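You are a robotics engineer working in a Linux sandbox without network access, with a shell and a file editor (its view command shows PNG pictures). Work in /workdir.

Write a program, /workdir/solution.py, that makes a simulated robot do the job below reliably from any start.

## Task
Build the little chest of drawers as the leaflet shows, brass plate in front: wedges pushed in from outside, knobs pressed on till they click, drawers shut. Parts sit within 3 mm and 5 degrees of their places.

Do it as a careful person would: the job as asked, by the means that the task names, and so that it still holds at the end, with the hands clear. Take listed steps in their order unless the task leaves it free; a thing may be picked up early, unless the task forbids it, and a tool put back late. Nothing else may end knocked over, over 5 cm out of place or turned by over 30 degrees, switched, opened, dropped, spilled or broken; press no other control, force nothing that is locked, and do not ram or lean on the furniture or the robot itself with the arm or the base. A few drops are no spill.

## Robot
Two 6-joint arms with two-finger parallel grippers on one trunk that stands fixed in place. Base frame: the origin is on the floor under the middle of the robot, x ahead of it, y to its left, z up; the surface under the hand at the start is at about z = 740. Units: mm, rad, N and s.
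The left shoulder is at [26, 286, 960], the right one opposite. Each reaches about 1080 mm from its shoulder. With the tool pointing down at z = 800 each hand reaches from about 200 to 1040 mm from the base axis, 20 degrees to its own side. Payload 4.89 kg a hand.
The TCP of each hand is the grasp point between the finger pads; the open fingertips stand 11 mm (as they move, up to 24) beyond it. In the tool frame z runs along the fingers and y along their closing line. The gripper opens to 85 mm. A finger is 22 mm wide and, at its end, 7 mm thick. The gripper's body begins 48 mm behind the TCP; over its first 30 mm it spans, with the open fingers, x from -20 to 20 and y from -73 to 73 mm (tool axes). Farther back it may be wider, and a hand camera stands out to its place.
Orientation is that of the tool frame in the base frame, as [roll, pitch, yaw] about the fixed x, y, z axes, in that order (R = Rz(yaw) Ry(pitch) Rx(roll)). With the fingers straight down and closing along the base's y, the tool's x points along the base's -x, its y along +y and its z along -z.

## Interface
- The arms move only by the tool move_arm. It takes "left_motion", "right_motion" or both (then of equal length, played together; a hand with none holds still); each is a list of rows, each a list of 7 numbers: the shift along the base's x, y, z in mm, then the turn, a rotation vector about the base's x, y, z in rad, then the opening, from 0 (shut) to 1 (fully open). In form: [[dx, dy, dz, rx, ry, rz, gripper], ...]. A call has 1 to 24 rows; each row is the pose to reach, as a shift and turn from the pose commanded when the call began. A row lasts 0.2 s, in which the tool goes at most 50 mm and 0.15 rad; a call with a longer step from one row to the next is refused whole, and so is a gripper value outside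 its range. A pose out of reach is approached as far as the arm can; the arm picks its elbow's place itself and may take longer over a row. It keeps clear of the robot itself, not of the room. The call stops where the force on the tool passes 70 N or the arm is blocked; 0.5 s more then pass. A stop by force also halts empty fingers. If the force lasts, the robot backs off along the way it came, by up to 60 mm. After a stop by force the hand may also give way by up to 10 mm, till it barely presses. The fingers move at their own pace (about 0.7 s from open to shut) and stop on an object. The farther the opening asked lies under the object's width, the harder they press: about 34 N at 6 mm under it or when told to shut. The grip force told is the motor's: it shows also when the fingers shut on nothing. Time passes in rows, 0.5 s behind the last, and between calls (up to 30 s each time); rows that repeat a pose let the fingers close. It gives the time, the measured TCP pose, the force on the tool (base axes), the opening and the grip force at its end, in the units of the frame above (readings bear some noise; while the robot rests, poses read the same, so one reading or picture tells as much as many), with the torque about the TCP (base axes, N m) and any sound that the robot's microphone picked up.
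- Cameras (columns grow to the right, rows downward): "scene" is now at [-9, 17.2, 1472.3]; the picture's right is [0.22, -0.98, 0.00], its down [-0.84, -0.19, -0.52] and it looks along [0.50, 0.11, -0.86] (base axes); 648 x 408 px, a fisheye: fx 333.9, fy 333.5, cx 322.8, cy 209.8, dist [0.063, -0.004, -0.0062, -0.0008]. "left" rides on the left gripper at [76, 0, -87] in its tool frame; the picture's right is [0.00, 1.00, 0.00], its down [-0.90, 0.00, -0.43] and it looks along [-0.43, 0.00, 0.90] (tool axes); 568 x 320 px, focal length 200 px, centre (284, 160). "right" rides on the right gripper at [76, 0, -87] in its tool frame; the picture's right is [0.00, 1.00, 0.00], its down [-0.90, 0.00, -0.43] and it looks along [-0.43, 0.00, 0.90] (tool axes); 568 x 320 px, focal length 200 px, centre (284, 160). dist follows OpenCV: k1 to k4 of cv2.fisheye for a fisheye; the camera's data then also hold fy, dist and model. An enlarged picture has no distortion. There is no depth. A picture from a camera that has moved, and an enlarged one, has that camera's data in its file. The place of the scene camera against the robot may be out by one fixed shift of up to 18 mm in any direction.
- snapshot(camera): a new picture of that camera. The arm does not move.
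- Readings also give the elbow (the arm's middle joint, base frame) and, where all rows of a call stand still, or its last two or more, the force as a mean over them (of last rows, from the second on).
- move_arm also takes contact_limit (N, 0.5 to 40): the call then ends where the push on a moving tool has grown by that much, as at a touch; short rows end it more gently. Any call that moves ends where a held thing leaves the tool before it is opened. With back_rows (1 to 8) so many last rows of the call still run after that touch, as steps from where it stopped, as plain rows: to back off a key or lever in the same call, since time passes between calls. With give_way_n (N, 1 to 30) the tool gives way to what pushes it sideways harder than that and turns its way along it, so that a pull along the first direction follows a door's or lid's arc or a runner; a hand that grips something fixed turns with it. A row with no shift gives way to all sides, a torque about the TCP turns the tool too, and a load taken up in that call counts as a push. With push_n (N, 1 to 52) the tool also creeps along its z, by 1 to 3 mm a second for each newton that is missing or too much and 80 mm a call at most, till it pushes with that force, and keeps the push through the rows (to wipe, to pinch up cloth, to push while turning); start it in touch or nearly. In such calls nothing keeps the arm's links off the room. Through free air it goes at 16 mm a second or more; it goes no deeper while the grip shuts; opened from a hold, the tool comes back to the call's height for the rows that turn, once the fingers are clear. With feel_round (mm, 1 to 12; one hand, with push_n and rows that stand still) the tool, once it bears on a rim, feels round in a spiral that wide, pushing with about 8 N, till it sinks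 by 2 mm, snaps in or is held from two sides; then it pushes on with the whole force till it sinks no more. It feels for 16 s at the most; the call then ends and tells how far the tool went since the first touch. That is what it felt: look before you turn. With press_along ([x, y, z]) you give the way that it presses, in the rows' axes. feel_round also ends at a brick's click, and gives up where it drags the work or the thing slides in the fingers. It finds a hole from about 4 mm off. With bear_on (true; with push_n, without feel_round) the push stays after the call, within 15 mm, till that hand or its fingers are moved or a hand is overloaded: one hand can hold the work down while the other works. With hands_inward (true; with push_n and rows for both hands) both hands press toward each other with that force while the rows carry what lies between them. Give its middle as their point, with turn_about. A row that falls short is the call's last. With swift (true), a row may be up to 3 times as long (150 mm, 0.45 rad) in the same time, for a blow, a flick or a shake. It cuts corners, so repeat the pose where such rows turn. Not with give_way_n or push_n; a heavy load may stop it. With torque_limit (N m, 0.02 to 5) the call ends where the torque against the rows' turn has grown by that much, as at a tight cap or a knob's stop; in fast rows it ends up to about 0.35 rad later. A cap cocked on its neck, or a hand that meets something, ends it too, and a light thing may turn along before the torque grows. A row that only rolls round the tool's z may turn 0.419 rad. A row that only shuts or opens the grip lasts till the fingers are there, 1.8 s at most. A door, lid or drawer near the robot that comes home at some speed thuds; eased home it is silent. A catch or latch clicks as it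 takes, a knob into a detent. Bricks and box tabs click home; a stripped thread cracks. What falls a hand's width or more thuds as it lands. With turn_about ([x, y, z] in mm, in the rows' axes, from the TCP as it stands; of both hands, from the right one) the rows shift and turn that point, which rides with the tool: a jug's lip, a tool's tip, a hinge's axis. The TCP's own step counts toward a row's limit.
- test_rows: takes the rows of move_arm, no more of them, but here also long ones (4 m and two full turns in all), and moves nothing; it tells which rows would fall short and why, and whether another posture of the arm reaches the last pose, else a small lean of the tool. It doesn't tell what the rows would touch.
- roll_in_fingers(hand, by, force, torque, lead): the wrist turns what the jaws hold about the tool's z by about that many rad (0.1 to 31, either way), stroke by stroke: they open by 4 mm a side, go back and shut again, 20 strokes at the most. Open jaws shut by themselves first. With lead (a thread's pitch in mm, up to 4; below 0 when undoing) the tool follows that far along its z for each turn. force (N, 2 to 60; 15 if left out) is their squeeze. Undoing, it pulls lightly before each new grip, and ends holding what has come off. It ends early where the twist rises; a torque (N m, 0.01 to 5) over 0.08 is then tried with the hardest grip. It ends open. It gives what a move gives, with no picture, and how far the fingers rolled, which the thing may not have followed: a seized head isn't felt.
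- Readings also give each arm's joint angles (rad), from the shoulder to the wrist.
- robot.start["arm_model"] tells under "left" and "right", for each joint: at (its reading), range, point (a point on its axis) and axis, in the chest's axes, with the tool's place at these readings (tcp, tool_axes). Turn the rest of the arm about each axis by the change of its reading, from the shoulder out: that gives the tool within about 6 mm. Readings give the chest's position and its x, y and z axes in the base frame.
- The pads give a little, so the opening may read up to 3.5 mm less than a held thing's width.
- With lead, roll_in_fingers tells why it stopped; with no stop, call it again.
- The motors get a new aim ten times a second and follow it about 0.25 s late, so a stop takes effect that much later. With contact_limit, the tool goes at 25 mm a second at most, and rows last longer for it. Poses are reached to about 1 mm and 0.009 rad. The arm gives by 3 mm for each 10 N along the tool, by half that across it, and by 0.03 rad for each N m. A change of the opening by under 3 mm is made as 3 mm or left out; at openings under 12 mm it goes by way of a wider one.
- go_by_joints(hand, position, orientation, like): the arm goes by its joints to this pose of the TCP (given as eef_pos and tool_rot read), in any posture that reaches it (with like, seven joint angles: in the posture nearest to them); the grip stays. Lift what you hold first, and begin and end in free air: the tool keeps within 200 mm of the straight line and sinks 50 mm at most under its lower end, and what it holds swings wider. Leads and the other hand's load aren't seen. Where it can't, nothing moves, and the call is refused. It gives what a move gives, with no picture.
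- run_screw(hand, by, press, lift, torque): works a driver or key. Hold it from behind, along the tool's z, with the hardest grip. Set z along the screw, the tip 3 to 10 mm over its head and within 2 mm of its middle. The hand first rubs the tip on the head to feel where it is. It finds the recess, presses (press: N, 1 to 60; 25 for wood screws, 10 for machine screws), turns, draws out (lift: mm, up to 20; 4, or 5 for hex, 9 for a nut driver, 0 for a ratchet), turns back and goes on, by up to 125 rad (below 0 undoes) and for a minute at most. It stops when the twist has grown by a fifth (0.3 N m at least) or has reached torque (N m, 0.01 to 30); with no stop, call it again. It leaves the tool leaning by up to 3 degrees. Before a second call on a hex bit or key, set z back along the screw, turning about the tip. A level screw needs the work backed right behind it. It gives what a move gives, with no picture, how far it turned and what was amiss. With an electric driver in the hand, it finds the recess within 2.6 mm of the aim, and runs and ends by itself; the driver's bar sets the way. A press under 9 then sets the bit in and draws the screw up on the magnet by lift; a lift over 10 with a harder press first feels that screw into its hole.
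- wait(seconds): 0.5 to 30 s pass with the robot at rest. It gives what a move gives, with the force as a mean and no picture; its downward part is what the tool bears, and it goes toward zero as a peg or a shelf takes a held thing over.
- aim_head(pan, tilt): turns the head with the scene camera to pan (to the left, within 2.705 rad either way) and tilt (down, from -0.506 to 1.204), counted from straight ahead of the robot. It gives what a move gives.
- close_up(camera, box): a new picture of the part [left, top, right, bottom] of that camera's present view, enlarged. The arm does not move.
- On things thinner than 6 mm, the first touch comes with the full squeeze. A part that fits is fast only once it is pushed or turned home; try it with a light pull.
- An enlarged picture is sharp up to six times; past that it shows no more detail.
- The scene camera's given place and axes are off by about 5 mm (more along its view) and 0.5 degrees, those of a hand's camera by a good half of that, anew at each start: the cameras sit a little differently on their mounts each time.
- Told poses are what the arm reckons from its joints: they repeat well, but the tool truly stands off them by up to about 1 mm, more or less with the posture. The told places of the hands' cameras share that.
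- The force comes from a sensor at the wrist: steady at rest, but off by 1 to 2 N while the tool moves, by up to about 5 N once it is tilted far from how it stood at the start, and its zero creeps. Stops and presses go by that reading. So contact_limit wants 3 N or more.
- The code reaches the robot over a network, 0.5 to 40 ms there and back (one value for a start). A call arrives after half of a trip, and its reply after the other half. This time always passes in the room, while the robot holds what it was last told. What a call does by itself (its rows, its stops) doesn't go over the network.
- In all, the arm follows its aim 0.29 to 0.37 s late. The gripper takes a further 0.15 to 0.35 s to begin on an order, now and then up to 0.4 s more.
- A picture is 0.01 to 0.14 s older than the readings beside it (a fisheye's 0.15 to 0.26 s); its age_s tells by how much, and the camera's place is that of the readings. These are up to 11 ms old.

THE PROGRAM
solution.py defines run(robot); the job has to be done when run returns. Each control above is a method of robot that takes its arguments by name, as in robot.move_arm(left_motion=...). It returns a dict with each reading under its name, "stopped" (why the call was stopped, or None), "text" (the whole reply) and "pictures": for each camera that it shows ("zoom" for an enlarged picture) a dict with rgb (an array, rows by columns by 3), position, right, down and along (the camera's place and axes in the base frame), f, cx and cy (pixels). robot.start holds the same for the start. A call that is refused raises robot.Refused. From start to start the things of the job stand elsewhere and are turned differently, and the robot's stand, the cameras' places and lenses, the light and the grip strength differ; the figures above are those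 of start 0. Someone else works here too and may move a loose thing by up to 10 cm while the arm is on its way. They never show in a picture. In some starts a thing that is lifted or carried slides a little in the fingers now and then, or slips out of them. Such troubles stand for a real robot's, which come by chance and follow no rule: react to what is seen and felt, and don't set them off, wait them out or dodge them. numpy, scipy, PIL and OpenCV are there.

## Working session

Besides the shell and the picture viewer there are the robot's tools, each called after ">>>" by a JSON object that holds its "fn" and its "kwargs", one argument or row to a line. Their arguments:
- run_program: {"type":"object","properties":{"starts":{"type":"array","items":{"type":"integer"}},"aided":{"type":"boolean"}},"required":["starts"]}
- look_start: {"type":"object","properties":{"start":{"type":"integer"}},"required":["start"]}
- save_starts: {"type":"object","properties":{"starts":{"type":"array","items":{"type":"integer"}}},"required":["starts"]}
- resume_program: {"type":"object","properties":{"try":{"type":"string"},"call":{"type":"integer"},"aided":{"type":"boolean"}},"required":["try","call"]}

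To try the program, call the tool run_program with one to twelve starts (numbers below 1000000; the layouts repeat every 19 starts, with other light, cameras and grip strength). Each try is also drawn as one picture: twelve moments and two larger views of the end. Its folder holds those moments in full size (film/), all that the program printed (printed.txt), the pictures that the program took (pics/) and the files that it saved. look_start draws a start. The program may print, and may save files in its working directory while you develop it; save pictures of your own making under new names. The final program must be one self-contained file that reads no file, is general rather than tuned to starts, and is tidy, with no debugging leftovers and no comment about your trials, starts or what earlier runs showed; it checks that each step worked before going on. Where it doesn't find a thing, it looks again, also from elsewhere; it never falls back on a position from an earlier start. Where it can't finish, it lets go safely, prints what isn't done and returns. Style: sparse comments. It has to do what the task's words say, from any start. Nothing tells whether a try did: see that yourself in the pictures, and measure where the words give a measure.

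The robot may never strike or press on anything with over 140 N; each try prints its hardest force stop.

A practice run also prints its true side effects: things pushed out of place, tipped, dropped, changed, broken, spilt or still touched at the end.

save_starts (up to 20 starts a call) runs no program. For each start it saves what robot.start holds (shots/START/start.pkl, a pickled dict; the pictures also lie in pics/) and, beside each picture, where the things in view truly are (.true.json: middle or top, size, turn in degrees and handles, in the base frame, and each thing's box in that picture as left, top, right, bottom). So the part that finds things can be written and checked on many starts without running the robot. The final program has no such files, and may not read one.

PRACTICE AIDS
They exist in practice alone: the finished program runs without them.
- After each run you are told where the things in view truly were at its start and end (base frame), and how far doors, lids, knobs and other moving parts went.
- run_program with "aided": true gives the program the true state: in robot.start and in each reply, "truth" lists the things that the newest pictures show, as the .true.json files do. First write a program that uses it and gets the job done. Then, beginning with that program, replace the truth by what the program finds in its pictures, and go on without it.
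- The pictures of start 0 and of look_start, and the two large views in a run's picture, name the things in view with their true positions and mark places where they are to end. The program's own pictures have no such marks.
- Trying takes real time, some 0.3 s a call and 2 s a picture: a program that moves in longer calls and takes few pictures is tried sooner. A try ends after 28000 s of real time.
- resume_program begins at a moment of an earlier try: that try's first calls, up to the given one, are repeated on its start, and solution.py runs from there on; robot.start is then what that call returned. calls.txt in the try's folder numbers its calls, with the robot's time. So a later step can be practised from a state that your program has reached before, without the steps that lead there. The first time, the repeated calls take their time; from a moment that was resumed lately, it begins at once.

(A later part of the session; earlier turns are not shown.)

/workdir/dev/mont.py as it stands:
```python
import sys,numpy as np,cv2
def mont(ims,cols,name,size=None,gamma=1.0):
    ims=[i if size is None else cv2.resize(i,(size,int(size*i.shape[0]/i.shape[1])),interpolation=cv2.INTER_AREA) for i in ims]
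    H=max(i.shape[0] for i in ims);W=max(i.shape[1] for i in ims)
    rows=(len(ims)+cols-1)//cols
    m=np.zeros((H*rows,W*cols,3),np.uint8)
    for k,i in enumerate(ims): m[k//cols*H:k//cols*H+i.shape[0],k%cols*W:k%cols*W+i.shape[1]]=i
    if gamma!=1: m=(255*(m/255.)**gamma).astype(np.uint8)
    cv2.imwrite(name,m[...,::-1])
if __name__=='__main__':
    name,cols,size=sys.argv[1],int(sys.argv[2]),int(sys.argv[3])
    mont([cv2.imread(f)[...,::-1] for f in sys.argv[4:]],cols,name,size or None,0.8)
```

```bash
cd /workdir && cat src/i_job.py; cat dev/t11.py dev/lib.py dev/sub.py
```

```text
# ---------------------------------------------------------------- the job

def swollen(thing, margin):
    """Corners of the thing's box, grown sideways."""
    corners = place(thing.pose, thing.shape.corners)
    return (corners[:, None] + box(both(margin), both(margin), (0,))).reshape(-1, 3)


class Job:
    def __init__(self, robot):
        self.link = Link(robot)
        self.hands = [Hand(self.link, name) for name in ('left', 'right')]
        self.scene = Scene()
        self.drift, self.drift_known = np.zeros(3), False
        self.steps = list(PLACES)
        self.barred = []

    @property
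    def chest(self):
        if not self.scene.all('plinth'):
            raise Failed('the plinth is not to be seen')
        return self.scene.all('plinth')[0]

    def other(self, hand):
        return self.hands[hand is self.hands[0]]

    # ---- getting about

    def room(self, hand, *without):
        return Room(hand, self.scene.table, self.scene.besides(*without), self.other(hand).balls())

    def route(self, hand, pose, opening=None):
        widths = sorted(round(width) for width in (hand.width, hand.width if opening is None else opening))
        return self.room(hand).path(hand.aim, pose, gripper(*widths), hand.load) + [pose]

    def travel(self, hand, pose, opening=None):
        hand.follow(self.route(hand, pose, opening), opening)

    def park(self, hand):
        rest = shift(360, np.sign(hand.shoulder[1]) * 450, 1100) @ pointing()
        if gap_between(hand.pose, rest)[0] > 10:
            self.travel(hand, rest)

    def make_way(self, hand):
        try:
            self.park(self.other(hand))
        except Failed:
            self.park(hand)
            self.park(self.other(hand))

    def park_both(self):
        self.make_way(self.hands[0])
        self.park(self.hands[0])

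    def call_up(self, hand):
        self.make_way(hand)
        if hand.lens is None:
            self.calibrate(hand)

    # ---- looking

    def overview(self):
        """Brings what is known up to date from the head's camera."""
        self.park_both()
        self.link.call('aim_head', pan=0.0, tilt=0.9)
        self.link.rest()
        view = View(stitched([self.link.close_up('scene', (left, top, left + 190, top + 190))
                              for left in (138, 318) for top in (25, 205)]))
        view.pose = shift(*self.drift) @ view.pose
        view.colours = Colours(view, table_tint(view.rgb))
        if self.scene.table is None:
            rough = Scene(Table(view))
            rough.find_leaflet(view)
            for pose in rough.search(view, 'plinth', rise=15):
                self.drift[2] = TABLE + 18 - Fit([view], SHAPES['plinth'], pose, leeway((30, 30, 30), (0, 0, 2)), search=False).pose[2, 3]
            view.pose = shift(*self.drift) @ view.pose
            self.scene.table = Table(view)
        self.scene.review(view)
        self.scene.discover(view)
        show('overview', view, self.scene.besides())
        note('missing', {k: self.scene.missing(k) for k in self.scene.wanted if self.scene.missing(k)})

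    def viewpoint(self, hand, point, heading, tilt, distance):
        """A free tool pose near the one wished for from which the camera sees the point."""
        room, ahead = self.room(hand), heading_of(point - hand.shoulder)
        for farther, lean, aside in itertools.product((0, 50), (tilt, tilt - 15, tilt + 15), (0, 20, -20, 45, -45)):
            tool = pointing(ahead + heading + aside, lean)
            sight = place(tool @ turn(Y, -17), Z)
            tool = shift(*(point - (distance + farther) * sight - place(tool, hand.mount[:3, 3]))) @ tool
            if room.gap(tool, hand.body) > 15 and Posture(hand.shoulder, tool).strain() < 2:
                return tool
        return None

    def calibrate(self, hand):
        """Finds how the hand's camera sits on its mount, from several views of the plinth."""
        chest, sightings = self.chest, []
        for wish in ((0, 5, 290), (-95, 15, 230), (0, 30, 220), (95, 15, 230)):
            tool = self.viewpoint(hand, chest.middle, *wish)
            if tool is None:
                continue
            self.travel(hand, tool)
            slack = 10 if self.drift_known else 28
            view = hand.look(swollen(chest, slack + 5))
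            fit = Fit([view], chest.shape, chest.pose, leeway((slack, slack, 10), (1, 1, 3)), self.scene.besides(chest))
            show('calibrate', view, [(chest.shape, fit.pose)])
            if self.scene.sureness(view, chest, fit) < 0.5:
                raise Failed('the plinth is not where it was')
            if not self.drift_known:
                self.drift[:2], self.drift_known = (fit.pose - chest.pose)[:2, 3], True
                for thing in self.scene.things + [self.scene.table]:
                    thing.pose = shift(*self.drift[:2]) @ thing.pose
            sightings.append((view, fit))
        if len(sightings) < 2:
            raise Failed(f'the {hand.name} hand cannot get a view of the plinth')
        hand.lens, chest.pose = calibrated(sightings, [2.5, 2.5, 5, 0.005, 0.005, 0.005], TABLE + 18)
        note('lens', hand.name, len(sightings), step_between(LEVEL, hand.lens) * [1, 1, 1, 57, 57, 57], chest.pose[:3, 3])

    def inspect(self, hand, thing):
        view = hand.look(swollen(thing, 30))
        spin = (0.3, 0.3, 0 if thing.kind == 'knob' and thing.pose[2, 2] > 0.9 else 8)
        fit = Fit([view], thing.shape, thing.pose, leeway((7, 7, 1.5), spin), self.scene.besides(thing))
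        sureness = self.scene.sureness(view, thing, fit)
        note('  inspect', thing.kind, sureness, fit.count, step_between(thing.pose, fit.pose) * [1, 1, 1, 57, 57, 57])
        if sureness < 0.4:
            show('lost ' + thing.kind, view, self.scene.besides())
            raise Failed(f'the {thing.kind} is not where it was')
        thing.pose = fit.pose
        self.scene.touch_up(view, thing)
        show('inspect ' + thing.kind, view, self.scene.besides())

    def room_beside(self, hand, passing):
        """The room that is left for the hand while the other one passes through the poses."""
        other = self.other(hand)
        busy = np.vstack([Posture(other.shoulder, pose).balls(other.width + 10) for pose in passing])
        return Room(hand, self.scene.table, self.scene.besides() + [(other.thing.shape, other.pose @ other.grip)], busy)

    def watch(self, hand, passing):
        """Takes the hand to where its camera best adds to what the other one sees of the part that it holds."""
        worker, room = self.other(hand), self.room_beside(hand, passing)
        shape, pose, own = worker.thing.shape, worker.pose @ worker.grip, worker.imagined(worker.pose)
        point, options = place(pose, shape.middle) - 0.3 * shape.radius * Z, []
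        for heading, (tilt, above), distance in itertools.product(range(0, 360, 20), ((10, 10), (30, 5), (45, 0)), (230, 310)):
            tool = pointing(heading, tilt)
            sight = place(tool @ turn(Y, -25 - above), Z)
            tool = shift(*(point - distance * sight - place(tool, hand.mount[:3, 3]))) @ tool
            strain = Posture(hand.shoulder, tool).strain()
            if strain < 2.5 and room.gap(tool, hand.body) > 18:
                view = hand.imagined(tool)
                view.blockers.append((worker.body, worker.pose, 0.0))
                doubts = (doubt_left([own, view], shape, pose, self.scene.besides()),
                          doubt_left([view], SHAPES['plinth'], self.chest.pose, self.scene.besides(self.chest) + [(shape, pose)]))
                options.append((np.log(doubts[0]) + 0.5 * np.log(doubts[1]) + 0.15 * strain, heading, tilt, distance, doubts, tool))
        for *why, tool in sorted(options, key=lambda option: option[0])[:5]:
            try:
                path = self.route(hand, tool)
            except Failed:
                continue
            note('  watch', len(options), np.hstack(why))
            return hand.follow(path)
        raise Failed(f'the {hand.name} hand cannot get a view of the {worker.thing.kind}')

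    def measure(self, hand, thing, slot, shifts, turns, frame):
        """Takes the poses of the chest and of a part at it from the pictures of both hands."""
        chest, watcher = self.chest, self.other(hand)
        near = place(chest.pose @ slot, thing.shape.corners)
        around = place(chest.pose, chest.shape.points)
        points = np.vstack([place(thing.pose, thing.shape.corners), near, around[cdist(around, near).min(1) < 45]])
        views = hand.look(points), watcher.look(points)
        views[0].blockers.append((watcher.body, watcher.pose, 0.0))
        views[1].blockers.append((hand.body, hand.pose, 0.0))
        pair, rest, fits = (thing, chest), self.scene.besides(thing, chest), {}
        guesses, close = [thing.pose, chest.pose], leeway((3, 3, 3), (1, 1, 1))
        for i, wide in ((1, leeway((6, 6, 3), (0.5, 0.5, 2))), (0, leeway(np.maximum(shifts, 3), np.maximum(turns, 1), frame))):
            others = rest + [(pair[1 - i].shape, pair[1 - i].pose)]
            for k in (1, 0):
                fit = Fit([views[k]], pair[i].shape, pair[i].pose, close if (1, i) in fits else wide, others)
                fit.sure = self.scene.sureness(views[k], pair[i], fit, others)
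                if fit.count >= 25 and fit.sure > 0.45:
                    fits[k, i], pair[i].pose = fit, fit.pose
                else:
                    note('   unsure', pair[i].kind, k, fit.count, fit.sure)
            if (0, i) not in fits and (1, i) not in fits:
                for k in (0, 1): show(f'lost {pair[i].kind} {k}', views[k], [(one.shape, one.pose) for one in pair])
                raise Failed(f'the {pair[i].kind} is not where it was')
        spreads = [leeway(shifts, turns, frame), leeway((6, 6, 1), (0.2, 0.2, 2))]
        poses = reconciled(fits, guesses, spreads, leeway((3, 3, 3), (0.4, 0.4, 0.4)))
        sure = [round(float(fit.sure), 2) for fit in fits.values()]
        fits = {(k, i): Fit([views[k]], pair[i].shape, poses[k, i], close, rest + [(pair[1 - i].shape, poses[k, 1 - i])], search=False)
                for k, i in fits}
        poses = reconciled(fits, guesses, spreads, leeway((3, 3, 3), (0.4, 0.4, 0.4)))
        thing.pose, chest.pose = poses[0, 0], poses[0, 1]
        note('  measure', sure, [fit.count for fit in fits.values()], np.array([step_between(guesses[0], thing.pose) * [1, 1, 1, 57, 57, 57]]).round(1)[0],
             step_between(guesses[1], chest.pose)[:3].round(1), step_between(poses[0, 0], poses[1, 0])[:3].round(1))
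        for k in (0, 1): show(f'{thing.kind} {k}', views[k], [(pair[i].shape, poses[k, i]) for i in (0, 1)])

    def examine(self, hand, slot):
        """Measures how the fingers hold the part."""
        self.link.rest()
        hand.thing.pose = hand.pose @ hand.grip
        self.measure(hand, hand.thing, slot, (9, 1, 9), (0.8, 7, 0.8), hand.pose)
        hand.grip = inv(hand.pose) @ hand.thing.pose

    # ---- handling

    def take(self, plan):
        hand, thing, hold = plan.hand, plan.thing, plan.hold
        note('take', thing.kind, hand.name, plan.cost, thing.pose[:3, 3])
        self.call_up(hand)
        self.travel(hand, backed(thing.pose @ plan.alike @ plan.grip, HOVER), hold.opening)
        self.inspect(hand, thing)
        tool = thing.pose @ plan.alike @ plan.grip
        if self.room(hand).body_gap(hold.body, tool) < 0.3:
            raise Failed(f'the fingers have no room at the {thing.kind}')
        hand.settle(backed(tool, 22), 0.6)
        hand.glide(hand.corrected(tool), pace=5, contact_limit=6)
        note('  at grasp', step_between(tool, hand.pose)[:3], hand.reading('ft_force'))
        if gap_between(hand.pose, tool)[0] > 2.5:
            hand.glide(backed(tool, HOVER))
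            raise Failed(f'the fingers met something on their way to the {thing.kind}')
        hand.hold = hold
        hand.set_fingers(max(hold.width - 8, 0))
        note('  width', hand.width, hand.reading('ft_force'))
        if not hand.holds():
            raise Failed(f'the fingers missed the {thing.kind}')
        lag = place(inv(hand.pose), tool[:3, 3]) * (1, 0, 1)
        hand.thing, hand.grip = thing, shift(*lag) @ inv(plan.grip)
        self.scene.remove(thing)
        hand.glide(raised(hand.aim, 30), pace=10)

    def let_go(self, hand):
        thing, thing.pose = hand.thing, hand.pose @ hand.grip
        hand.thing = None
        self.scene.add(thing)
        hand.set_fingers(hand.hold.opening)
        hand.glide(backed(hand.aim, HOVER), pace=12)

    def set_down(self, hand, pose):
        thing = hand.thing
        self.travel(hand, raised(pose @ inv(hand.grip), 25))
        hand.glide(raised(pose @ inv(hand.grip), -3), pace=4, contact_limit=6)
        note('  down', (hand.pose @ hand.grip)[2, 3] - pose[2, 3], hand.reading('ft_force'))
        self.let_go(hand)
        thing.pose = pose
        self.inspect(hand, thing)

    def bring(self, thing, poses):
        plan = grasp_plan(self.scene, self.hands, {thing: 0}, poses, -Z, barred=self.barred)
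        if plan is None:
            raise Failed(f'there is no way to move the {thing.kind}')
        self.take(plan)
        self.set_down(plan.hand, poses[plan.goal])

    def free_spots(self, thing, *taken):
        """Spots on the table with the most room round them, within reach of both hands."""
        spots = box(np.arange(330, 800, 15), np.arange(-400, 400, 15), (TABLE,))
        spots = spots[self.scene.table.margin(spots) > thing.shape.radius + 20]
        points = np.vstack([place(pose, shape.points[::8]) for shape, pose in self.scene.besides(thing) + list(taken)])
        room = cdist(spots[:, :2], points[:, :2]).min(1) - thing.shape.radius
        reach = np.max([np.linalg.norm((spots - hand.shoulder)[:, :2], axis=1) for hand in self.hands], axis=0)
        cost = 4 * np.exp(-room / 30) + np.exp((reach - 860) / 50) + 0.003 * np.linalg.norm(spots - thing.middle, axis=1)
        return spots[[i for i in np.argsort(cost) if room[i] > 8]]

    def site_plinth(self):
        site, in_the_way = best_site(self.scene, self.hands)
        note('site at', site[:3, 3], heading_of(site[:3, 0]))
        for thing in in_the_way:
            spot = self.free_spots(thing, (SHAPES['cover'], site), (SHAPES['cover'], site @ shift(y=-110)))[0]
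            self.bring(thing, [shift(*(spot - thing.middle)[:2]) @ thing.pose])
        self.bring(self.chest, [site])

    def steady(self, hand, passing):
        """Holds the chest down by its handle, clear of the other hand's poses."""
        top, room, options = self.chest.pose @ shift(z=HEIGHT + 34), self.room_beside(hand, passing), []
        for heading, tilt, spin in itertools.product(range(0, 360, 30), (0, 20, 35), range(0, 360, 90)):
            tool = pointing(heading, tilt) @ turn(Z, spin)
            tips = place(tool, box(both(11), both(7), (fingertip(0),)))
            tool = shift(*top[:3, 3] - tips[tips[:, 2] < tips[:, 2].min() + 0.1].mean(0)) @ tool
            posture = Posture(hand.shoulder, tool)
            if posture.possible:
                crowding = 8 * np.exp(-ball_gap(posture.balls(0), room.other_arm) / 25)
                options.append((posture.strain() + (tilt / 30) ** 2 + crowding, tool))
        tool = next((tool for _, tool in sorted(options, key=lambda option: option[0])
                     if room.gap(raised(tool, 8), gripper(0, 0)) > 6), None)
        if tool is None:
            raise Failed('there is no room to hold the chest')
        self.travel(hand, raised(tool, 18), 0)
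        hand.glide(raised(tool, -5), pace=4, contact_limit=6)
        hand.follow([hand.aim] * 12, push_n=32, press_along=[0.0, 0.0, -1.0], bear_on=True)
        note('  steady', step_between(tool, hand.pose)[:3], hand.reading('ft_force'), Posture(hand.shoulder, tool).tilt)

    def offset(self, thing, slot):
        """Shift and turn of the thing from the slot, in the chest's axes."""
        return step_between(slot, inv(self.chest.pose) @ thing.pose)

    def insert(self, hand, slot, way):
        thing, helper = hand.thing, self.other(hand)
        fitting, firm = FITTINGS[thing.kind], thing.kind in ('wedge', 'knob')

        def tool(short):
            return self.chest.pose @ shift(*(Z * fitting.play - way * short)) @ slot @ inv(hand.grip)

        self.travel(hand, tool(fitting.run + 18))
        passing = [tool(fitting.run + 18), tool(fitting.short), backed(tool(fitting.short), HOVER)]
        for attempt in range(4):
            if firm or not attempt:
                self.watch(helper, passing)
            self.examine(hand, slot)
            if firm:
                self.steady(helper, passing)
            hand.settle(tool(fitting.run + 3))
            note('  entry', place(inv(self.chest.pose), hand.pose[:3, 3]) - place(inv(self.chest.pose), tool(fitting.run + 3)[:3, 3]))
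            if firm:
                probe(self, hand, tool, way, fitting)
            else:
                hand.glide(hand.corrected(tool(fitting.short or -1.5)), pace=3, contact_limit=fitting.force)
            thing.pose = hand.pose @ hand.grip
            note('  left', self.offset(thing, slot) * [1, 1, 1, 57, 57, 57], hand.reading('ft_force'))
            if firm:
                helper.ease_off(raised(helper.aim, 40))
                self.watch(helper, passing)
            self.examine(hand, slot)
            note('  seen', self.offset(thing, slot) * [1, 1, 1, 57, 57, 57])
            if -self.offset(thing, slot)[:3] @ way < fitting.short + 1.5:
                return self.let_go(hand)
            hand.glide(shift(*self.chest.pose[:3, :3] @ way * -(self.offset(thing, slot)[:3] @ way + fitting.run + 12)) @ hand.aim, pace=6)
        raise Failed(f'the {thing.kind} does not go in')

    def push_home(self, hand, thing, slot):
        """Pushes a shelf or drawer the rest of its way with the shut fingertips."""
        height = 4 if thing.kind == 'shelf' else 26 if slot[2, 3] < 1 else 12
        out = -place(inv(self.chest.pose @ slot), thing.middle)[1]

        def tool(short, tilt):
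            face = shift(slot[0, 3], FRONT - short, slot[2, 3] + height)
            return self.chest.pose @ face @ pointing(90, tilt) @ shift(11, 0, -fingertip(0))

        room = self.room(hand, thing)
        tilt = next((tilt for tilt in (42, 35, 50, 28) if all(room.clears(tool(short, tilt), gripper(0, 0)) for short in (3, out + 15))), None)
        if tilt is None:
            raise Failed(f'there is no room to push the {thing.kind}')
        self.travel(hand, tool(out + 15, tilt), 0)
        hand.glide(hand.corrected(tool(-0.8, tilt)), pace=4, contact_limit=8)
        note('  pushed', place(inv(self.chest.pose), hand.pose[:3, 3]) - place(inv(self.chest.pose), tool(0, tilt)[:3, 3]), hand.reading('ft_force'))
        thing.pose = self.chest.pose @ slot
        hand.glide(backed(hand.aim, HOVER), pace=12)

    def verify(self, hand, thing, slot, way):
        """How far the part sits from its place, in the chest's axes."""
        self.measure(hand, thing, slot, 1.5 + 5 * np.abs(way), (1, 1, 1), self.chest.pose)
        note('  sits', self.offset(thing, slot) * [1, 1, 1, 57, 57, 57])
        return self.offset(thing, slot)

    def mount(self, kind, slot, way):
        fitting, direction = FITTINGS[kind], self.chest.pose[:3, :3] @ way
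        slots = [slot @ alike for alike in ALIKE[kind]]
        hands = [self.hands[int(way[0] < 0)]] if kind == 'wedge' else self.hands
        things = {thing: -5.0 * (kind == 'knob' and thing.pose[2, 2] < 0.9) for thing in self.scene.all(kind)}
        if not things:
            raise Failed(f'no {kind} is to be seen')
        goals = [shift(*-direction * fitting.short) @ self.chest.pose @ one for one in slots]
        plan = grasp_plan(self.scene, hands, things, goals, direction, fitting.lean, fitting.run - fitting.short, self.barred)
        if plan is None:
            raise Failed(f'there is no way to take the {kind}')
        hand, thing = plan.hand, plan.thing
        self.take(plan)
        hand.grip = hand.grip @ inv(ALIKE[kind][plan.goal])
        self.insert(hand, slot, way)
        if fitting.short:
            self.verify(hand, thing, shift(*-way * fitting.short) @ slot, way)
            self.push_home(hand, thing, slot)
        self.verify(hand, thing, slot, way)
        self.scene.build_in(thing, slot)

    def build(self):
        if not self.scene.things:
            self.overview()
            for hand in self.hands:
                self.call_up(hand)
            self.site_plinth()
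        while self.steps:
            checkpoint(self)
            self.mount(*self.steps[0])
            self.steps.pop(0)
        self.park_both()


def run(robot):
    job = restored(robot) or Job(robot)
    try:
        job.build()
    except Failed as trouble:
        print('Not done:', trouble)
from lib import *
import lib, types
lib.NOTES=False
class H: pass
hands=[]
for n,sd in (('left',1),('right',-1)):
    h=H(); h.name=n; h.shoulder=np.array([60,420*sd,960.]); hands.append(h)
ims=[]
for s in map(int,sys.argv[1:]):
    table,things,off=pickle.load(open(f'data/scene{s}.pkl','rb'))
    S=Scene(); S.table=table; S.things=[Thing(k,shift(*off)@p) for k,p in things]
    t=time.time(); site,clear=best_site(S,hands)
    print(s,'site',site[:2,3],heading_of(site[:3,0]).round(),round(time.time()-t,1),[c.kind for c in clear])
    chest=S.all('plinth')[0]
    im=np.zeros((450,600,3),np.uint8)
    def draw(shape,pose,col):
        for p in place(pose,shape.points): cv2.circle(im,(int(300-p[1]/2),int((1100-p[0])/2)),0,col,-1)
    for th in S.things: draw(th.shape,th.pose,(90,90,90) if th is chest else (255,255,255))
    draw(chest.shape,site,(0,255,0)); cv2.putText(im,str(s),(10,30),0,1,(255,255,0),2)
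    c=place(table.pose,box(*np.c_[table.low,table.high],(0,)))[[0,1,3,2]]
    cv2.polylines(im,[np.c_[300-c[:,1]/2,(1100-c[:,0])/2].astype(np.int32)],True,(0,120,0))
    ims.append(im)
    out=[]
    for c in clear: c.pose=shift(x=2000)@c.pose
    for kind,slot,way in [('plinth',LEVEL,-Z)]+PLACES:
        t=time.time(); f=FITTINGS.get(kind,Fitting(0,0,0,0,0)); w=site[:3,:3]@way
        goals=[shift(*-w*f.short)@site@slot@a for a in ALIKE[kind]]
        hs=[h for h in hands if kind!='wedge' or (h.name=='left')==(way[0]>0)]
        best=grasp_plan(S,hs,{th:-5*(kind=='knob' and th.pose[2,2]<.9) for th in S.all(kind)},goals,w,f.lean,f.run-f.short)
        if not best: out.append(f'{kind}:NONE'); continue
        pk=Posture(best.hand.shoulder,best.thing.pose@best.source@best.grip); pt=Posture(best.hand.shoulder,goals[best.goal]@best.grip)
        out.append(f"{kind[:5]}:{best.hand.name[0]} c{best.cost:.1f} t{pk.tilt:.0f}/{pt.tilt:.0f}"+(f' {time.time()-t:.0f}s' if time.time()-t>3 else ''))
        if kind=='plinth': chest.pose=site
        else:
            S.things.remove(best.thing); S.built.append((SHAPES[kind],slot)); chest.shape=Group(S.built)
    print('  ',' | '.join(out),flush=True)
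mont(ims,4,'pics/sites.png',480)
import glob,os
_here=os.path.dirname(os.path.abspath(__file__))
for _f in sorted(glob.glob(_here+'/../src/*.py')): exec(compile(open(_f).read(),_f,'exec'))
import pickle,sys,time
from mont import mont
def overlay(view,items,scale=2,gamma=.75,others=()):
    im=cv2.resize((255*(view.rgb/255.)**gamma).astype(np.uint8),None,fx=scale,fy=scale,interpolation=cv2.INTER_CUBIC)
    for k,(shape,pose) in enumerate(items):
        px,_,_=visible_edges(view,shape,pose,[o for j,o in enumerate(items) if j!=k]+list(others))
        col=[(0,255,255),(255,255,0),(255,0,255),(0,255,0),(60,60,255)][k%5]
        for u,v in px: cv2.circle(im,(int((u*scale-.5)*16),int((v*scale-.5)*16)),12,col,-1,cv2.LINE_AA,4)
    return im
np.set_printoptions(precision=2,suppress=True,linewidth=160)
import json
from PIL import Image
def load_pic(path):
    d=json.load(open(path+'.json')); d['rgb']=np.array(Image.open(path+'.png').convert('RGB'))
    return d
def sub(f,a,b):
    f='/workdir/src/'+[n for n in __import__('os').listdir('/workdir/src') if n.startswith(f)][0]
    t=open(f).read(); assert a in t,(f,a); open(f,'w').write(t.replace(a,b))
```

```bash
cd /workdir && ls runs/013_start13 runs/013_start13/seen | head -80; tail -70 runs/013_start13/printed.txt; cat data/plans.txt | cut -c1-400; nproc; free -g
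```

```text
runs/013_start13:
calls.txt
film
film.png
pics
printed.txt
seen
solution.py
start.pkl
state187.pkl
state217.pkl

runs/013_start13/seen:
0193_inspect_cover.jpg
0206_cover_0.jpg
0206_cover_1.jpg
0212_cover_0.jpg
0212_cover_1.jpg
0217_cover_0.jpg
0217_cover_1.jpg
0221_inspect_wedge.jpg
0234_wedge_0.jpg
0234_wedge_1.jpg
== call 187 clock 306.4 real 350: cover
take cover left 0.09 [803.31 349.37 740.11]
  inspect cover 0.74 354 [ 1.37 -0.15 -0.18  0.07  0.02  0.02]
  at grasp [ 0.21 -0.27  0.44] [-0.8  0.3  0.3]
  width 16.1 [-0.4  0.   0.4]
  watch 23 [ -1.57 100.    45.   230.     0.23   0.78]
  measure [0.76, 0.63, 0.83, 0.8] [315, 61, 295, 244] [-0.2 -0.1  0.2  0.3  0.2  0.2] [-0.4 -0.2 -0.2] [-0.1  0.7 -0.2]
  entry [-0.08 -0.09  0.04]
  left [ 0.07  0.14  0.64  0.02 -0.09  0.06] [-1.9  0.8  3.3]
  measure [0.76, 0.73, 0.78, 0.74] [152, 115, 296, 191] [-0.   0.2 -0.2  0.1  0.   0. ] [-0.1 -0.3  0.7] [ 0.2  0.4 -0.4]
  seen [-0.33  0.34 -0.24  0.07  0.07  0.01]
  measure [0.77, 0.72, 0.76, 0.71] [211, 178, 360, 239] [ 0.2 -0.1 -0.1 -0.1  0.   0. ] [ 0.2 -0.  -0.1] [ 0.   0.5 -0.2]
  sits [-0.27  0.34 -0.23  0.05  0.03  0.03]
== call 217 clock 355.8 real 418: wedge
take wedge left 0.93 [741.83 -51.39 739.65]
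  inspect wedge 0.61 231 [-1.07  1.    0.28  0.06  0.    0.32]
  at grasp [-0.26 -0.9  -0.05] [-0.8  0.6  0.2]
  width 13.9 [-0.2 -0.2 -0.2]
  watch 18 [ -0.95  60.    45.   310.     0.47   0.66]
  measure [0.65, 0.8, 0.59, 0.66] [265, 155, 183, 159] [-0.2  0.7 -0.4  1.9  0.6  0.3] [0.6 0.6 0.4] [-0.1 -0.4 -0.9]
  steady [-0.12 -0.09 -1.58] [-7.4 -2.9 32.3] 20.0
  entry [-0.02  0.26 -0.39]
   probe [-3.95  0.09 -0.43] [ 0.4  -0.66 -2.  ] [-0.2  -6.35 31.68]
   probe [-2.81  0.34  0.17] [-0.17 -1.73 -1.1 ] [ 0.09 -6.13 31.88]
   probe [-0.69  0.35 -0.23] [ 1.41 -1.12 -1.01] [-0.01 -5.79 31.68]
   probe [0.17 0.38 0.17] [ 0.55 -2.4  -1.11] [-0.07 -5.97 31.58]
   probe [2.03 0.27 0.07] [-1.78 -1.18 -1.5 ] [-0.29 -5.69 31.88]
   probe [2.51 0.42 0.07] [-4.47 -1.   -1.7 ] [ 1.32 -6.24 32.18]
   probe [3.04 0.45 0.17] [-5.57 -0.84 -1.4 ] [ 3.21 -7.2  31.97]
   probe [3.61 0.25 0.07] [-8.57 -0.02 -1.39] [ 4.25 -7.24 32.27]
   probe [4.69 0.62 0.27] [-11.54  -0.39   1.61] [ 5.86 -7.16 32.37]
   probe [5.23 0.65 0.27] [-15.83  -2.09   1.91] [ 6.69 -6.92 32.27]
   probe [5.39 0.81 0.57] [-18.23  -2.01   1.72] [ 7.19 -6.98 32.17]
   probe [5.8  0.77 0.66] [-20.76  -1.99   1.52] [ 8.02 -7.05 32.67]
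   probe [6.43 0.77 0.56] [-24.07  -4.24   1.62] [ 9.32 -6.65 32.37]
   probe [7.03 0.98 0.56] [-26.68  -3.24   1.82] [10.8  -6.32 32.47]
   probe [7.7  1.07 0.66] [-28.58  -2.91   1.63] [12.67 -6.11 32.67]
   probe [8.24 1.1  0.76] [-29.78  -3.34   1.83] [13.87 -5.99 32.17]
   probe [9.34 1.25 0.66] [-32.56  -2.18   1.73] [16.03 -5.88 32.26]
   probe [9.38 1.34 0.56] [-28.58  -3.22   1.63] [16.12 -5.6  32.06]
   probe [9.38 1.34 0.46] [-24.65  -1.92   1.32] [16.12 -5.6  31.96]
   probe [8.97 1.38 0.36] [-19.42  -0.23   0.82] [15.11 -5.47 32.37]
   probe [8.84 1.32 0.26] [-15.97  -0.66   0.72] [14.86 -5.27 32.07]
   probe [7.89 1.33 0.16] [-14.5   -1.59   0.61] [13.5  -5.23 31.87]
   probe [7.48 1.36 0.06] [-13.49   1.02   0.32] [11.83 -4.87 31.97]
   probe [ 6.94  1.33 -0.03] [-10.08   1.13  -0.18] [11.1  -4.83 31.77]
   probe [ 6.37  1.21 -0.03] [-6.82  1.39 -2.69] [10.28 -5.08 31.87]
   probe [ 6.02  1.12 -0.03] [-3.79  0.67 -2.49] [ 9.61 -4.85 31.87]
   probe [ 4.91  0.97 -0.23] [-1.82  1.79 -2.19] [ 8.22 -4.9  31.98]
   probe [ 4.12  0.82 -0.03] [ 0.92  0.85 -1.9 ] [ 6.26 -4.44 31.68]
   probe [ 3.4   0.86 -0.13] [ 3.55  0.8  -2.5 ] [ 4.78 -4.78 31.88]
   probe [ 2.1   0.77 -0.33] [ 3.92  0.04 -2.2 ] [ 4.31 -4.3  31.88]
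   probe [0.55 0.88 0.07] [ 3.48 -0.02 -2.1 ] [ 3.96 -4.39 31.68]
   probe [-1.6   1.09 -0.03] [ 3.32 -0.18 -2.3 ] [ 3.74 -4.42 31.88]
   probe [-2.99  1.03  0.28] [ 3.85 -0.15 -2.21] [ 3.86 -4.36 31.58]
   probe [-4.57  0.73  0.18] [ 2.87 -0.88 -0.51] [ 3.77 -4.33 31.78]
  left [-4.51  1.01  0.62  0.44 -0.13  0.17] [ 1.6 -0.6 -0.4]
Not done: the right hand was stopped: it fell short
0 site [512.  20.] -94.0 3.2 ['wedge']
   plint:l c0.0 t0/0 | left :l c0.0 t0/0 | right:l c0.0 t0/0 | parti:l c0.0 t0/0 | back:l c0.1 t0/0 | cover:r c0.1 t0/0 | wedge:l c1.4 t10/10 | wedge:NONE | shelf:r c0.5 t10/10 | shelf:l c0.5 t10/10 | drawe:l c0.2 t20/20 | drawe:l c0.3 t20/20 | drawe:l c0.3 t15/15 | drawe:r c2.6 t5/5 | knob:r c1.4 t50/40 | knob:r c1.4 t45/45 | knob:r c1.4 t45/45 | knob:r c1.4 t45/45
1 site [680. 200.] -70.0 5.6 []
   plint:l c0.4 t0/0 | left :l c0.7 t10/10 | right:l c0.2 t5/5 | parti:l c0.3 t5/5 | back:l c1.1 t5/5 | cover:l c0.2 t0/0 | wedge:l c0.8 t15/15 | wedge:r c2.2 t10/10 | shelf:l c0.5 t10/10 | shelf:r c0.5 t10/10 | drawe:l c0.2 t20/20 | drawe:l c0.2 t20/20 | drawe:l c0.2 t20/20 | drawe:l c0.2 t20/20 | knob:r c1.4 t50/40 | knob:r c1.4 t45/45 | knob:r c1.4 t45/45 | knob:r c1.4 t45/45
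2 site [716. 248.] -78.0 5.2 []
   plint:l c1.2 t0/0 | left :l c1.3 t15/15 | right:l c0.2 t5/5 | parti:l c0.5 t5/5 | back:l c0.9 t5/5 | cover:l c0.1 t0/0 | wedge:l c2.0 t15/15 | wedge:NONE | shelf:l c0.5 t10/10 | shelf:l c0.5 t10/10 | drawe:l c0.2 t20/20 | drawe:l c0.2 t20/20 | drawe:l c0.2 t20/20 | drawe:l c0.2 t20/20 | knob:l c1.5 t50/40 | knob:r c1.4 t45/45 | knob:l c1.4 t45/45 | knob:r c1.4 t45/45
3 site [668. 224.] -85.0 4.6 []
   plint:l c0.0 t0/0 | left :l c0.6 t10/10 | right:l c0.2 t5/5 | parti:l c0.3 t5/5 | back:l c3.0 t20/20 | cover:l c0.1 t0/0 | wedge:l c0.6 t15/15 | wedge:NONE | shelf:l c0.5 t10/10 | shelf:l c0.5 t10/10 | drawe:l c0.2 t20/20 | drawe:l c0.2 t20/20 | drawe:l c0.2 t20/20 | drawe:l c0.2 t20/20 | knob:r c1.4 t50/40 | knob:r c1.4 t45/45 | knob:r c1.4 t45/45 | knob:r c1.4 t45/45
4 site [680. -40.] -138.0 4.5 ['drawer']
   plint:r c0.3 t0/0 | left :l c0.3 t5/5 | right:l c0.1 t0/0 | parti:l c0.2 t0/0 | back:l c0.4 t5/5 | cover:l c0.1 t0/0 | wedge:l c7.2 t15/15 | wedge:NONE | shelf:l c0.5 t10/10 | shelf:r c0.6 t10/10 | drawe:l c0.2 t20/20 | drawe:l c0.2 t20/20 | drawe:l c0.2 t20/20 | drawer:NONE | knob:l c1.5 t50/40 | knob:r c1.3 t50/40 4s | knob:l c1.5 t45/45 | knob:NONE
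5 site [692.  -4.] -131.0 4.2 []
   plint:l c0.1 t0/0 | left :l c0.4 t5/5 | right:l c0.2 t5/5 | parti:l c0.2 t5/5 | back:l c1.2 t5/5 | cover:l c0.1 t0/0 | wedge:l c1.2 t15/15 | wedge:r c1.3 t10/10 | shelf:l c0.5 t10/10 | shelf:l c0.5 t10/10 | drawe:l c0.2 t20/20 | drawe:l c0.2 t20/20 | drawe:l c0.2 t20/20 | drawe:l c2.2 t35/35 | knob:r c1.5 t50/40 | knob:r c1.5 t45/45 | knob:r c1.5 t45/45 | knob:r c1.5 t45/45
6 site [692.  20.] -70.0 5.4 []
   plint:r c0.1 t0/0 | left :l c1.2 t15/15 | right:l c0.7 t10/10 | parti:l c0.8 t15/15 | back:r c6.3 t40/40 | cover:l c0.1 t0/0 | wedge:l c2.0 t5/5 | wedge:r c1.0 t15/15 | shelf:r c0.5 t10/10 | shelf:l c0.5 t10/10 | drawe:r c0.2 t20/20 | drawe:l c0.2 t20/20 | drawe:l c0.2 t20/20 | drawe:l c0.2 t20/20 | knob:r c1.3 t50/40 | knob:r c1.4 t45/45 | knob:r c1.4 t45/45 | knob:r c1.4 t45/45
7 site [644.  20.] -107.0 5.0 []
   plint:r c0.0 t0/0 | left :l c0.2 t5/5 | right:r c0.3 t5/5 | parti:l c0.2 t5/5 | back:r c1.6 t5/5 | cover:l c0.2 t0/0 | wedge:l c1.6 t15/15 | wedge:r c1.0 t5/5 | shelf:l c0.5 t10/10 | shelf:r c0.5 t10/10 | drawe:l c0.2 t20/20 | drawe:l c0.2 t20/20 | drawe:l c0.2 t20/20 | drawer:NONE | knob:r c1.4 t50/40 | knob:r c1.3 t50/40 | knob:r c1.4 t45/45 | knob:r c1.4 t45/45
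8 site [656. 128.] -130.0 5.0 []
   plint:l c0.0 t0/0 | left :l c0.9 t15/15 | right:l c0.2 t5/5 | parti:l c0.4 t5/5 | back:l c2.8 t20/20 | cover:l c0.1 t0/0 | wedge:l c1.4 t10/10 | wedge:r c0.7 t15/15 | shelf:l c0.5 t10/10 | shelf:l c0.6 t10/10 | drawe:l c0.2 t20/20 | drawe:l c0.2 t20/20 | drawe:l c0.2 t20/20 | drawe:l c0.2 t20/20 | knob:l c1.5 t50/40 | knob:l c1.5 t45/45 | knob:l c1.5 t45/45 | knob:l c1.5 t45/45
9 site [680. 212.] -70.0 5.1 []
   plint:l c0.7 t0/0 | left :l c1.6 t15/15 | right:l c0.2 t0/0 | parti:l c0.4 t5/5 | back:l c0.4 t5/5 | cover:l c0.1 t0/0 | wedge:l c0.7 t15/15 | wedge:r c1.0 t15/15 | shelf:l c0.5 t10/10 | shelf:r c0.5 t10/10 | drawe:l c0.2 t20/20 | drawe:l c0.2 t20/20 | drawe:l c0.2 t20/20 | drawe:l c0.2 t20/20 | knob:r c1.4 t50/40 | knob:r c1.4 t45/45 | knob:r c1.4 t45/45 | knob:r c1.4 t45/45
10 site [668. 104.] -77.0 4.7 []
   plint:l c0.4 t0/0 | left :l c0.4 t10/10 | right:l c0.3 t5/5 | parti:l c0.3 t5/5 | back:NONE | cover:l c0.1 t0/0 | wedge:l c0.8 t15/15 | wedge:r c0.6 t15/15 | shelf:l c0.5 t10/10 | shelf:r c0.5 t10/10 | drawe:l c0.2 t20/20 | drawe:l c0.2 t20/20 | drawe:l c0.2 t20/20 | drawe:l c0.2 t20/20 | knob:l c-3.0 t16/30 | knob:r c1.4 t45/45 | knob:r c1.4 t45/45 | knob:r c1.4 t45/45
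11 site [728. 128.] -123.0 4.9 []
   plint:l c0.0 t0/0 | left :l c1.6 t15/15 | right:l c0.3 t5/5 | parti:l c0.6 t10/10 | back:l c1.8 t5/5 | cover:l c0.1 t0/0 | wedge:l c1.1 t5/5 | wedge:r c0.8 t15/15 | shelf:l c0.5 t10/10 | shelf:l c0.5 t10/10 | drawe:l c0.2 t20/20 | drawe:l c0.2 t20/20 | drawe:l c0.2 t20/20 | drawe:l c0.2 t20/20 | knob:l c2.0 t50/40 | knob:r c1.5 t45/45 | knob:l c1.5 t45/45 | knob:r c1.5 t45/45
12 site [728. -40.] -137.0 4.5 []
   plint:r c0.1 t0/0 | left :l c2.0 t20/20 | right:l c0.7 t10/10 | parti:l c1.1 t15/15 | back:r c5.9 t40/40 | cover:r c0.2 t5/5 | wedge:l c3.5 t5/5 | wedge:r c3.3 t5/5 | shelf:l c0.6 t10/10 | shelf:r c0.7 t10/10 | drawe:l c0.2 t20/20 | drawe:l c0.2 t20/20 | drawe:l c0.2 t20/20 | drawe:l c0.2 t20/20 | knob:l c-3.5 t21/35 | knob:r c1.5 t45/45 | knob:r c1.5 t45/45 | knob:r c1.5 t45/45
13 site [644. 140.] -70.0 4.4 []
   plint:l c0.2 t0/0 | left :l c0.5 t5/5 | right:l c0.1 t0/0 | parti:l c0.2 t5/5 | back:l c0.7 t5/5 | cover:l c0.1 t0/0 | wedge:l c0.7 t15/15 | wedge:r c0.6 t15/15 | shelf:l c0.5 t10/10 | shelf:l c0.5 t10/10 | drawe:l c0.2 t20/20 | drawe:l c0.2 t20/20 | drawe:l c0.2 t20/20 | drawe:l c0.2 t20/20 | knob:r c1.3 t50/40 | knob:r c1.4 t45/45 | knob:r c1.4 t45/45 | knob:r c1.4 t45/45
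14 site [500.  56.] -94.0 1.9 []
   plint:r c0.1 t0/0 | left :l c0.0 t0/0 | right:l c0.0 t0/0 | parti:l c0.0 t0/0 | back:l c0.2 t0/0 | cover:r c0.1 t0/0 | wedge:l c0.6 t15/15 | wedge:r c7.7 t15/15 | shelf:l c0.5 t10/10 | shelf:l c0.7 t10/10 | drawe:l c0.2 t20/20 | drawe:l c0.4 t15/15 | drawe:l c0.8 t10/10 | drawe:l c2.4 t10/10 | knob:r c1.4 t50/40 | knob:r c1.4 t45/45 | knob:NONE | knob:NONE
15 site [680. 236.] -69.0 5.0 []
   plint:l c0.8 t0/0 | left :l c0.4 t5/5 | right:l c0.2 t5/5 | parti:l c0.2 t5/5 | back:l c1.1 t5/5 | cover:l c0.1 t0/0 | wedge:l c0.6 t15/15 | wedge:r c1.0 t15/15 | shelf:l c0.6 t10/10 | shelf:r c0.7 t10/10 | drawe:l c0.2 t20/20 | drawe:l c0.2 t20/20 | drawe:l c0.2 t20/20 | drawe:l c0.2 t20/20 | knob:r c1.4 t50/40 | knob:r c1.4 t45/45 | knob:r c1.5 t45/45 | knob:r c1.5 t45/45
16 site [704. 140.] -70.0 4.5 []
   plint:l c0.0 t0/0 | left :l c1.7 t20/20 | right:l c0.4 t5/5 | parti:l c0.8 t10/10 | back:l c3.1 t25/25 | cover:l c0.1 t0/0 | wedge:l c0.7 t10/10 | wedge:r c2.4 t5/5 | shelf:l c0.5 t10/10 | shelf:l c0.5 t10/10 | drawe:l c0.2 t20/20 | drawe:l c0.2 t20/20 | drawe:l c0.2 t20/20 | drawe:l c0.2 t20/20 | knob:r c1.4 t50/40 | knob:r c1.4 t45/45 | knob:r c1.4 t45/45 | knob:NONE
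17 site [752.  44.] -123.0 4.2 []
   plint:l c0.2 t0/0 | left :l c0.8 t10/10 | right:l c0.4 t10/10 | parti:l c0.5 t10/10 | back:NONE | cover:l c0.2 t0/0 | wedge:l c1.0 t15/15 | wedge:r c1.2 t15/15 | shelf:l c0.6 t10/10 | shelf:r c0.5 t10/10 | drawe:l c0.2 t20/20 | drawe:l c0.2 t20/20 | drawe:l c0.2 t20/20 | drawe:l c1.1 t30/30 | knob:l c1.5 t50/40 | knob:r c1.5 t45/45 | knob:l c1.5 t45/45 | knob:r c1.5 t45/45
18 site [584.   8.] -100.0 2.2 []
   plint:r c0.4 t0/0 | left :l c0.0 t0/0 | right:l c0.0 t0/0 | parti:l c0.0 t0/0 | back:l c0.1 t0/0 | cover:l c0.2 t0/0 | wedge:l c1.6 t15/15 | wedge:r c1.7 t0/0 | shelf:r c0.5 t10/10 | shelf:l c0.6 t10/10 | drawe:l c0.2 t20/20 | drawe:l c0.2 t20/20 | drawe:l c0.3 t20/20 | drawe:r c1.8 t10/10 | knob:r c-3.7 t26/40 | knob:r c1.4 t45/45 | knob:r c1.5 t45/45 | knob:r c1.5 t45/45
2
               total        used        free      shared  buff/cache   available
Mem:               3           0           3           0           0           3
Swap:              0           0           0
```

```bash
cd /workdir && ls pics | head -100; ls data; ls shots/13 shots/13/pics; cat shots/13/pics/*scene.true.json | head -c 4000
```

```text
back.png
cls.png
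det.png
drawer.png
knob.png
lay_a.png
lay_b.png
m.png
m1.png
m2.png
m3.png
part.png
shelf.png
side.png
sites.png
st10.png
wedge.png
plans.txt
scene0.pkl
scene1.pkl
scene10.pkl
scene11.pkl
scene12.pkl
scene13.pkl
scene14.pkl
scene15.pkl
scene16.pkl
scene17.pkl
scene18.pkl
scene2.pkl
scene3.pkl
scene4.pkl
scene5.pkl
scene6.pkl
scene7.pkl
scene8.pkl
scene9.pkl
survey0.pkl
survey1.pkl
survey10.pkl
survey11.pkl
survey12.pkl
survey13.pkl
survey14.pkl
survey15.pkl
survey16.pkl
survey17.pkl
survey18.pkl
survey2.pkl
survey3.pkl
survey4.pkl
survey5.pkl
survey6.pkl
survey7.pkl
survey8.pkl
survey9.pkl
shots/13:
pics
start.pkl

shots/13/pics:
000_left.json
000_left.png
000_left.true.json
000_right.json
000_right.png
000_right.true.json
000_scene.json
000_scene.png
000_scene.true.json
{"time_s": 0.0, "things": [{"name": "chest plinth", "centre": [618.0, 128.0, 749.0], "size": [184.0, 112.0, 18.0], "yaw": 140.0, "tilt": 0, "foot_top_z": [740.0, 758.0], "box": [180, 217, 250, 282]}, {"name": "left chest side", "centre": [891.0, 210.0, 813.0], "size": [12.0, 92.0, 128.0], "yaw": -143.0, "tilt": 0, "foot_top_z": [749.0, 877.0], "box": [168, 154, 196, 193]}, {"name": "right chest side", "centre": [796.0, 137.0, 813.0], "size": [12.0, 92.0, 128.0], "yaw": -143.0, "tilt": 0, "foot_top_z": [749.0, 877.0], "box": [190, 169, 221, 210]}, {"name": "chest partition", "centre": [843.0, 173.0, 796.0], "size": [12.0, 80.0, 95.0], "yaw": -143.0, "tilt": 0, "foot_top_z": [749.0, 844.0], "box": [180, 167, 202, 200]}, {"name": "chest backboard", "centre": [893.0, 108.0, 789.0], "size": [122.0, 6.0, 85.0], "yaw": -143.0, "tilt": 0, "foot_top_z": [746.0, 831.0], "box": [201, 155, 230, 187]}, {"name": "chest shelf", "centre": [335.0, -95.0, 744.0], "size": [58.0, 80.0, 8.0], "yaw": 56.0, "tilt": 0, "foot_top_z":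 [740.0, 748.0], "box": [299, 303, 333, 341]}, {"name": "chest shelf", "centre": [453.0, -179.0, 744.0], "size": [58.0, 80.0, 8.0], "yaw": -134.0, "tilt": 0, "foot_top_z": [740.0, 748.0], "box": [320, 257, 352, 290]}, {"name": "chest cover board", "centre": [805.0, 349.0, 757.0], "size": [192.0, 112.0, 34.0], "yaw": -134.0, "tilt": 0, "foot_top_z": [740.0, 774.0], "box": [119, 193, 180, 239]}, {"name": "tusk wedge", "centre": [741.0, -50.0, 747.0], "size": [44.0, 14.0, 14.0], "yaw": -103.0, "tilt": 0, "foot_top_z": [740.0, 754.0]}, {"name": "tusk wedge", "centre": [672.0, -180.0, 747.0], "size": [44.0, 14.0, 14.0], "yaw": 44.0, "tilt": 0, "foot_top_z": [740.0, 754.0]}, {"name": "small drawer", "centre": [498.0, 79.0, 758.0], "size": [51.0, 36.0, 80.0], "yaw": -128.0, "tilt": 90, "foot_top_z": [740.0, 776.0], "box": [217, 259, 253, 297]}, {"name": "small drawer", "centre": [382.0, 22.0, 758.0], "size": [51.0, 36.0, 80.0], "yaw": -146.0, "tilt": 90, "foot_top_z": [740.0, 776.0], "box": [243, 292, 284, 334]}, {"name": "small drawer", "centre": [595.0, -55.0, 758.0], "size": [51.0, 36.0, 80.0], "yaw": -141.0, "tilt": 90, "foot_top_z": [740.0, 776.0], "box": [262, 222, 296, 256]}, {"name": "small drawer", "centre": [483.0, -92.0, 758.0], "size": [51.0, 36.0, 80.0], "yaw": -124.0, "tilt": 90, "foot_top_z": [740.0, 776.0], "box": [286, 251, 315, 288]}, {"name": "drawer knob", "centre": [509.0, -228.0, 763.0], "size": [15.0, 15.0, 26.0], "yaw": -127.0, "tilt": 0, "foot_top_z": [750.0, 776.0]}, {"name": "drawer knob", "centre": [539.0, -251.0, 763.0], "size": [15.0, 15.0, 26.0], "yaw": -127.0, "tilt": 0, "foot_top_z": [750.0, 776.0]}]}
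```

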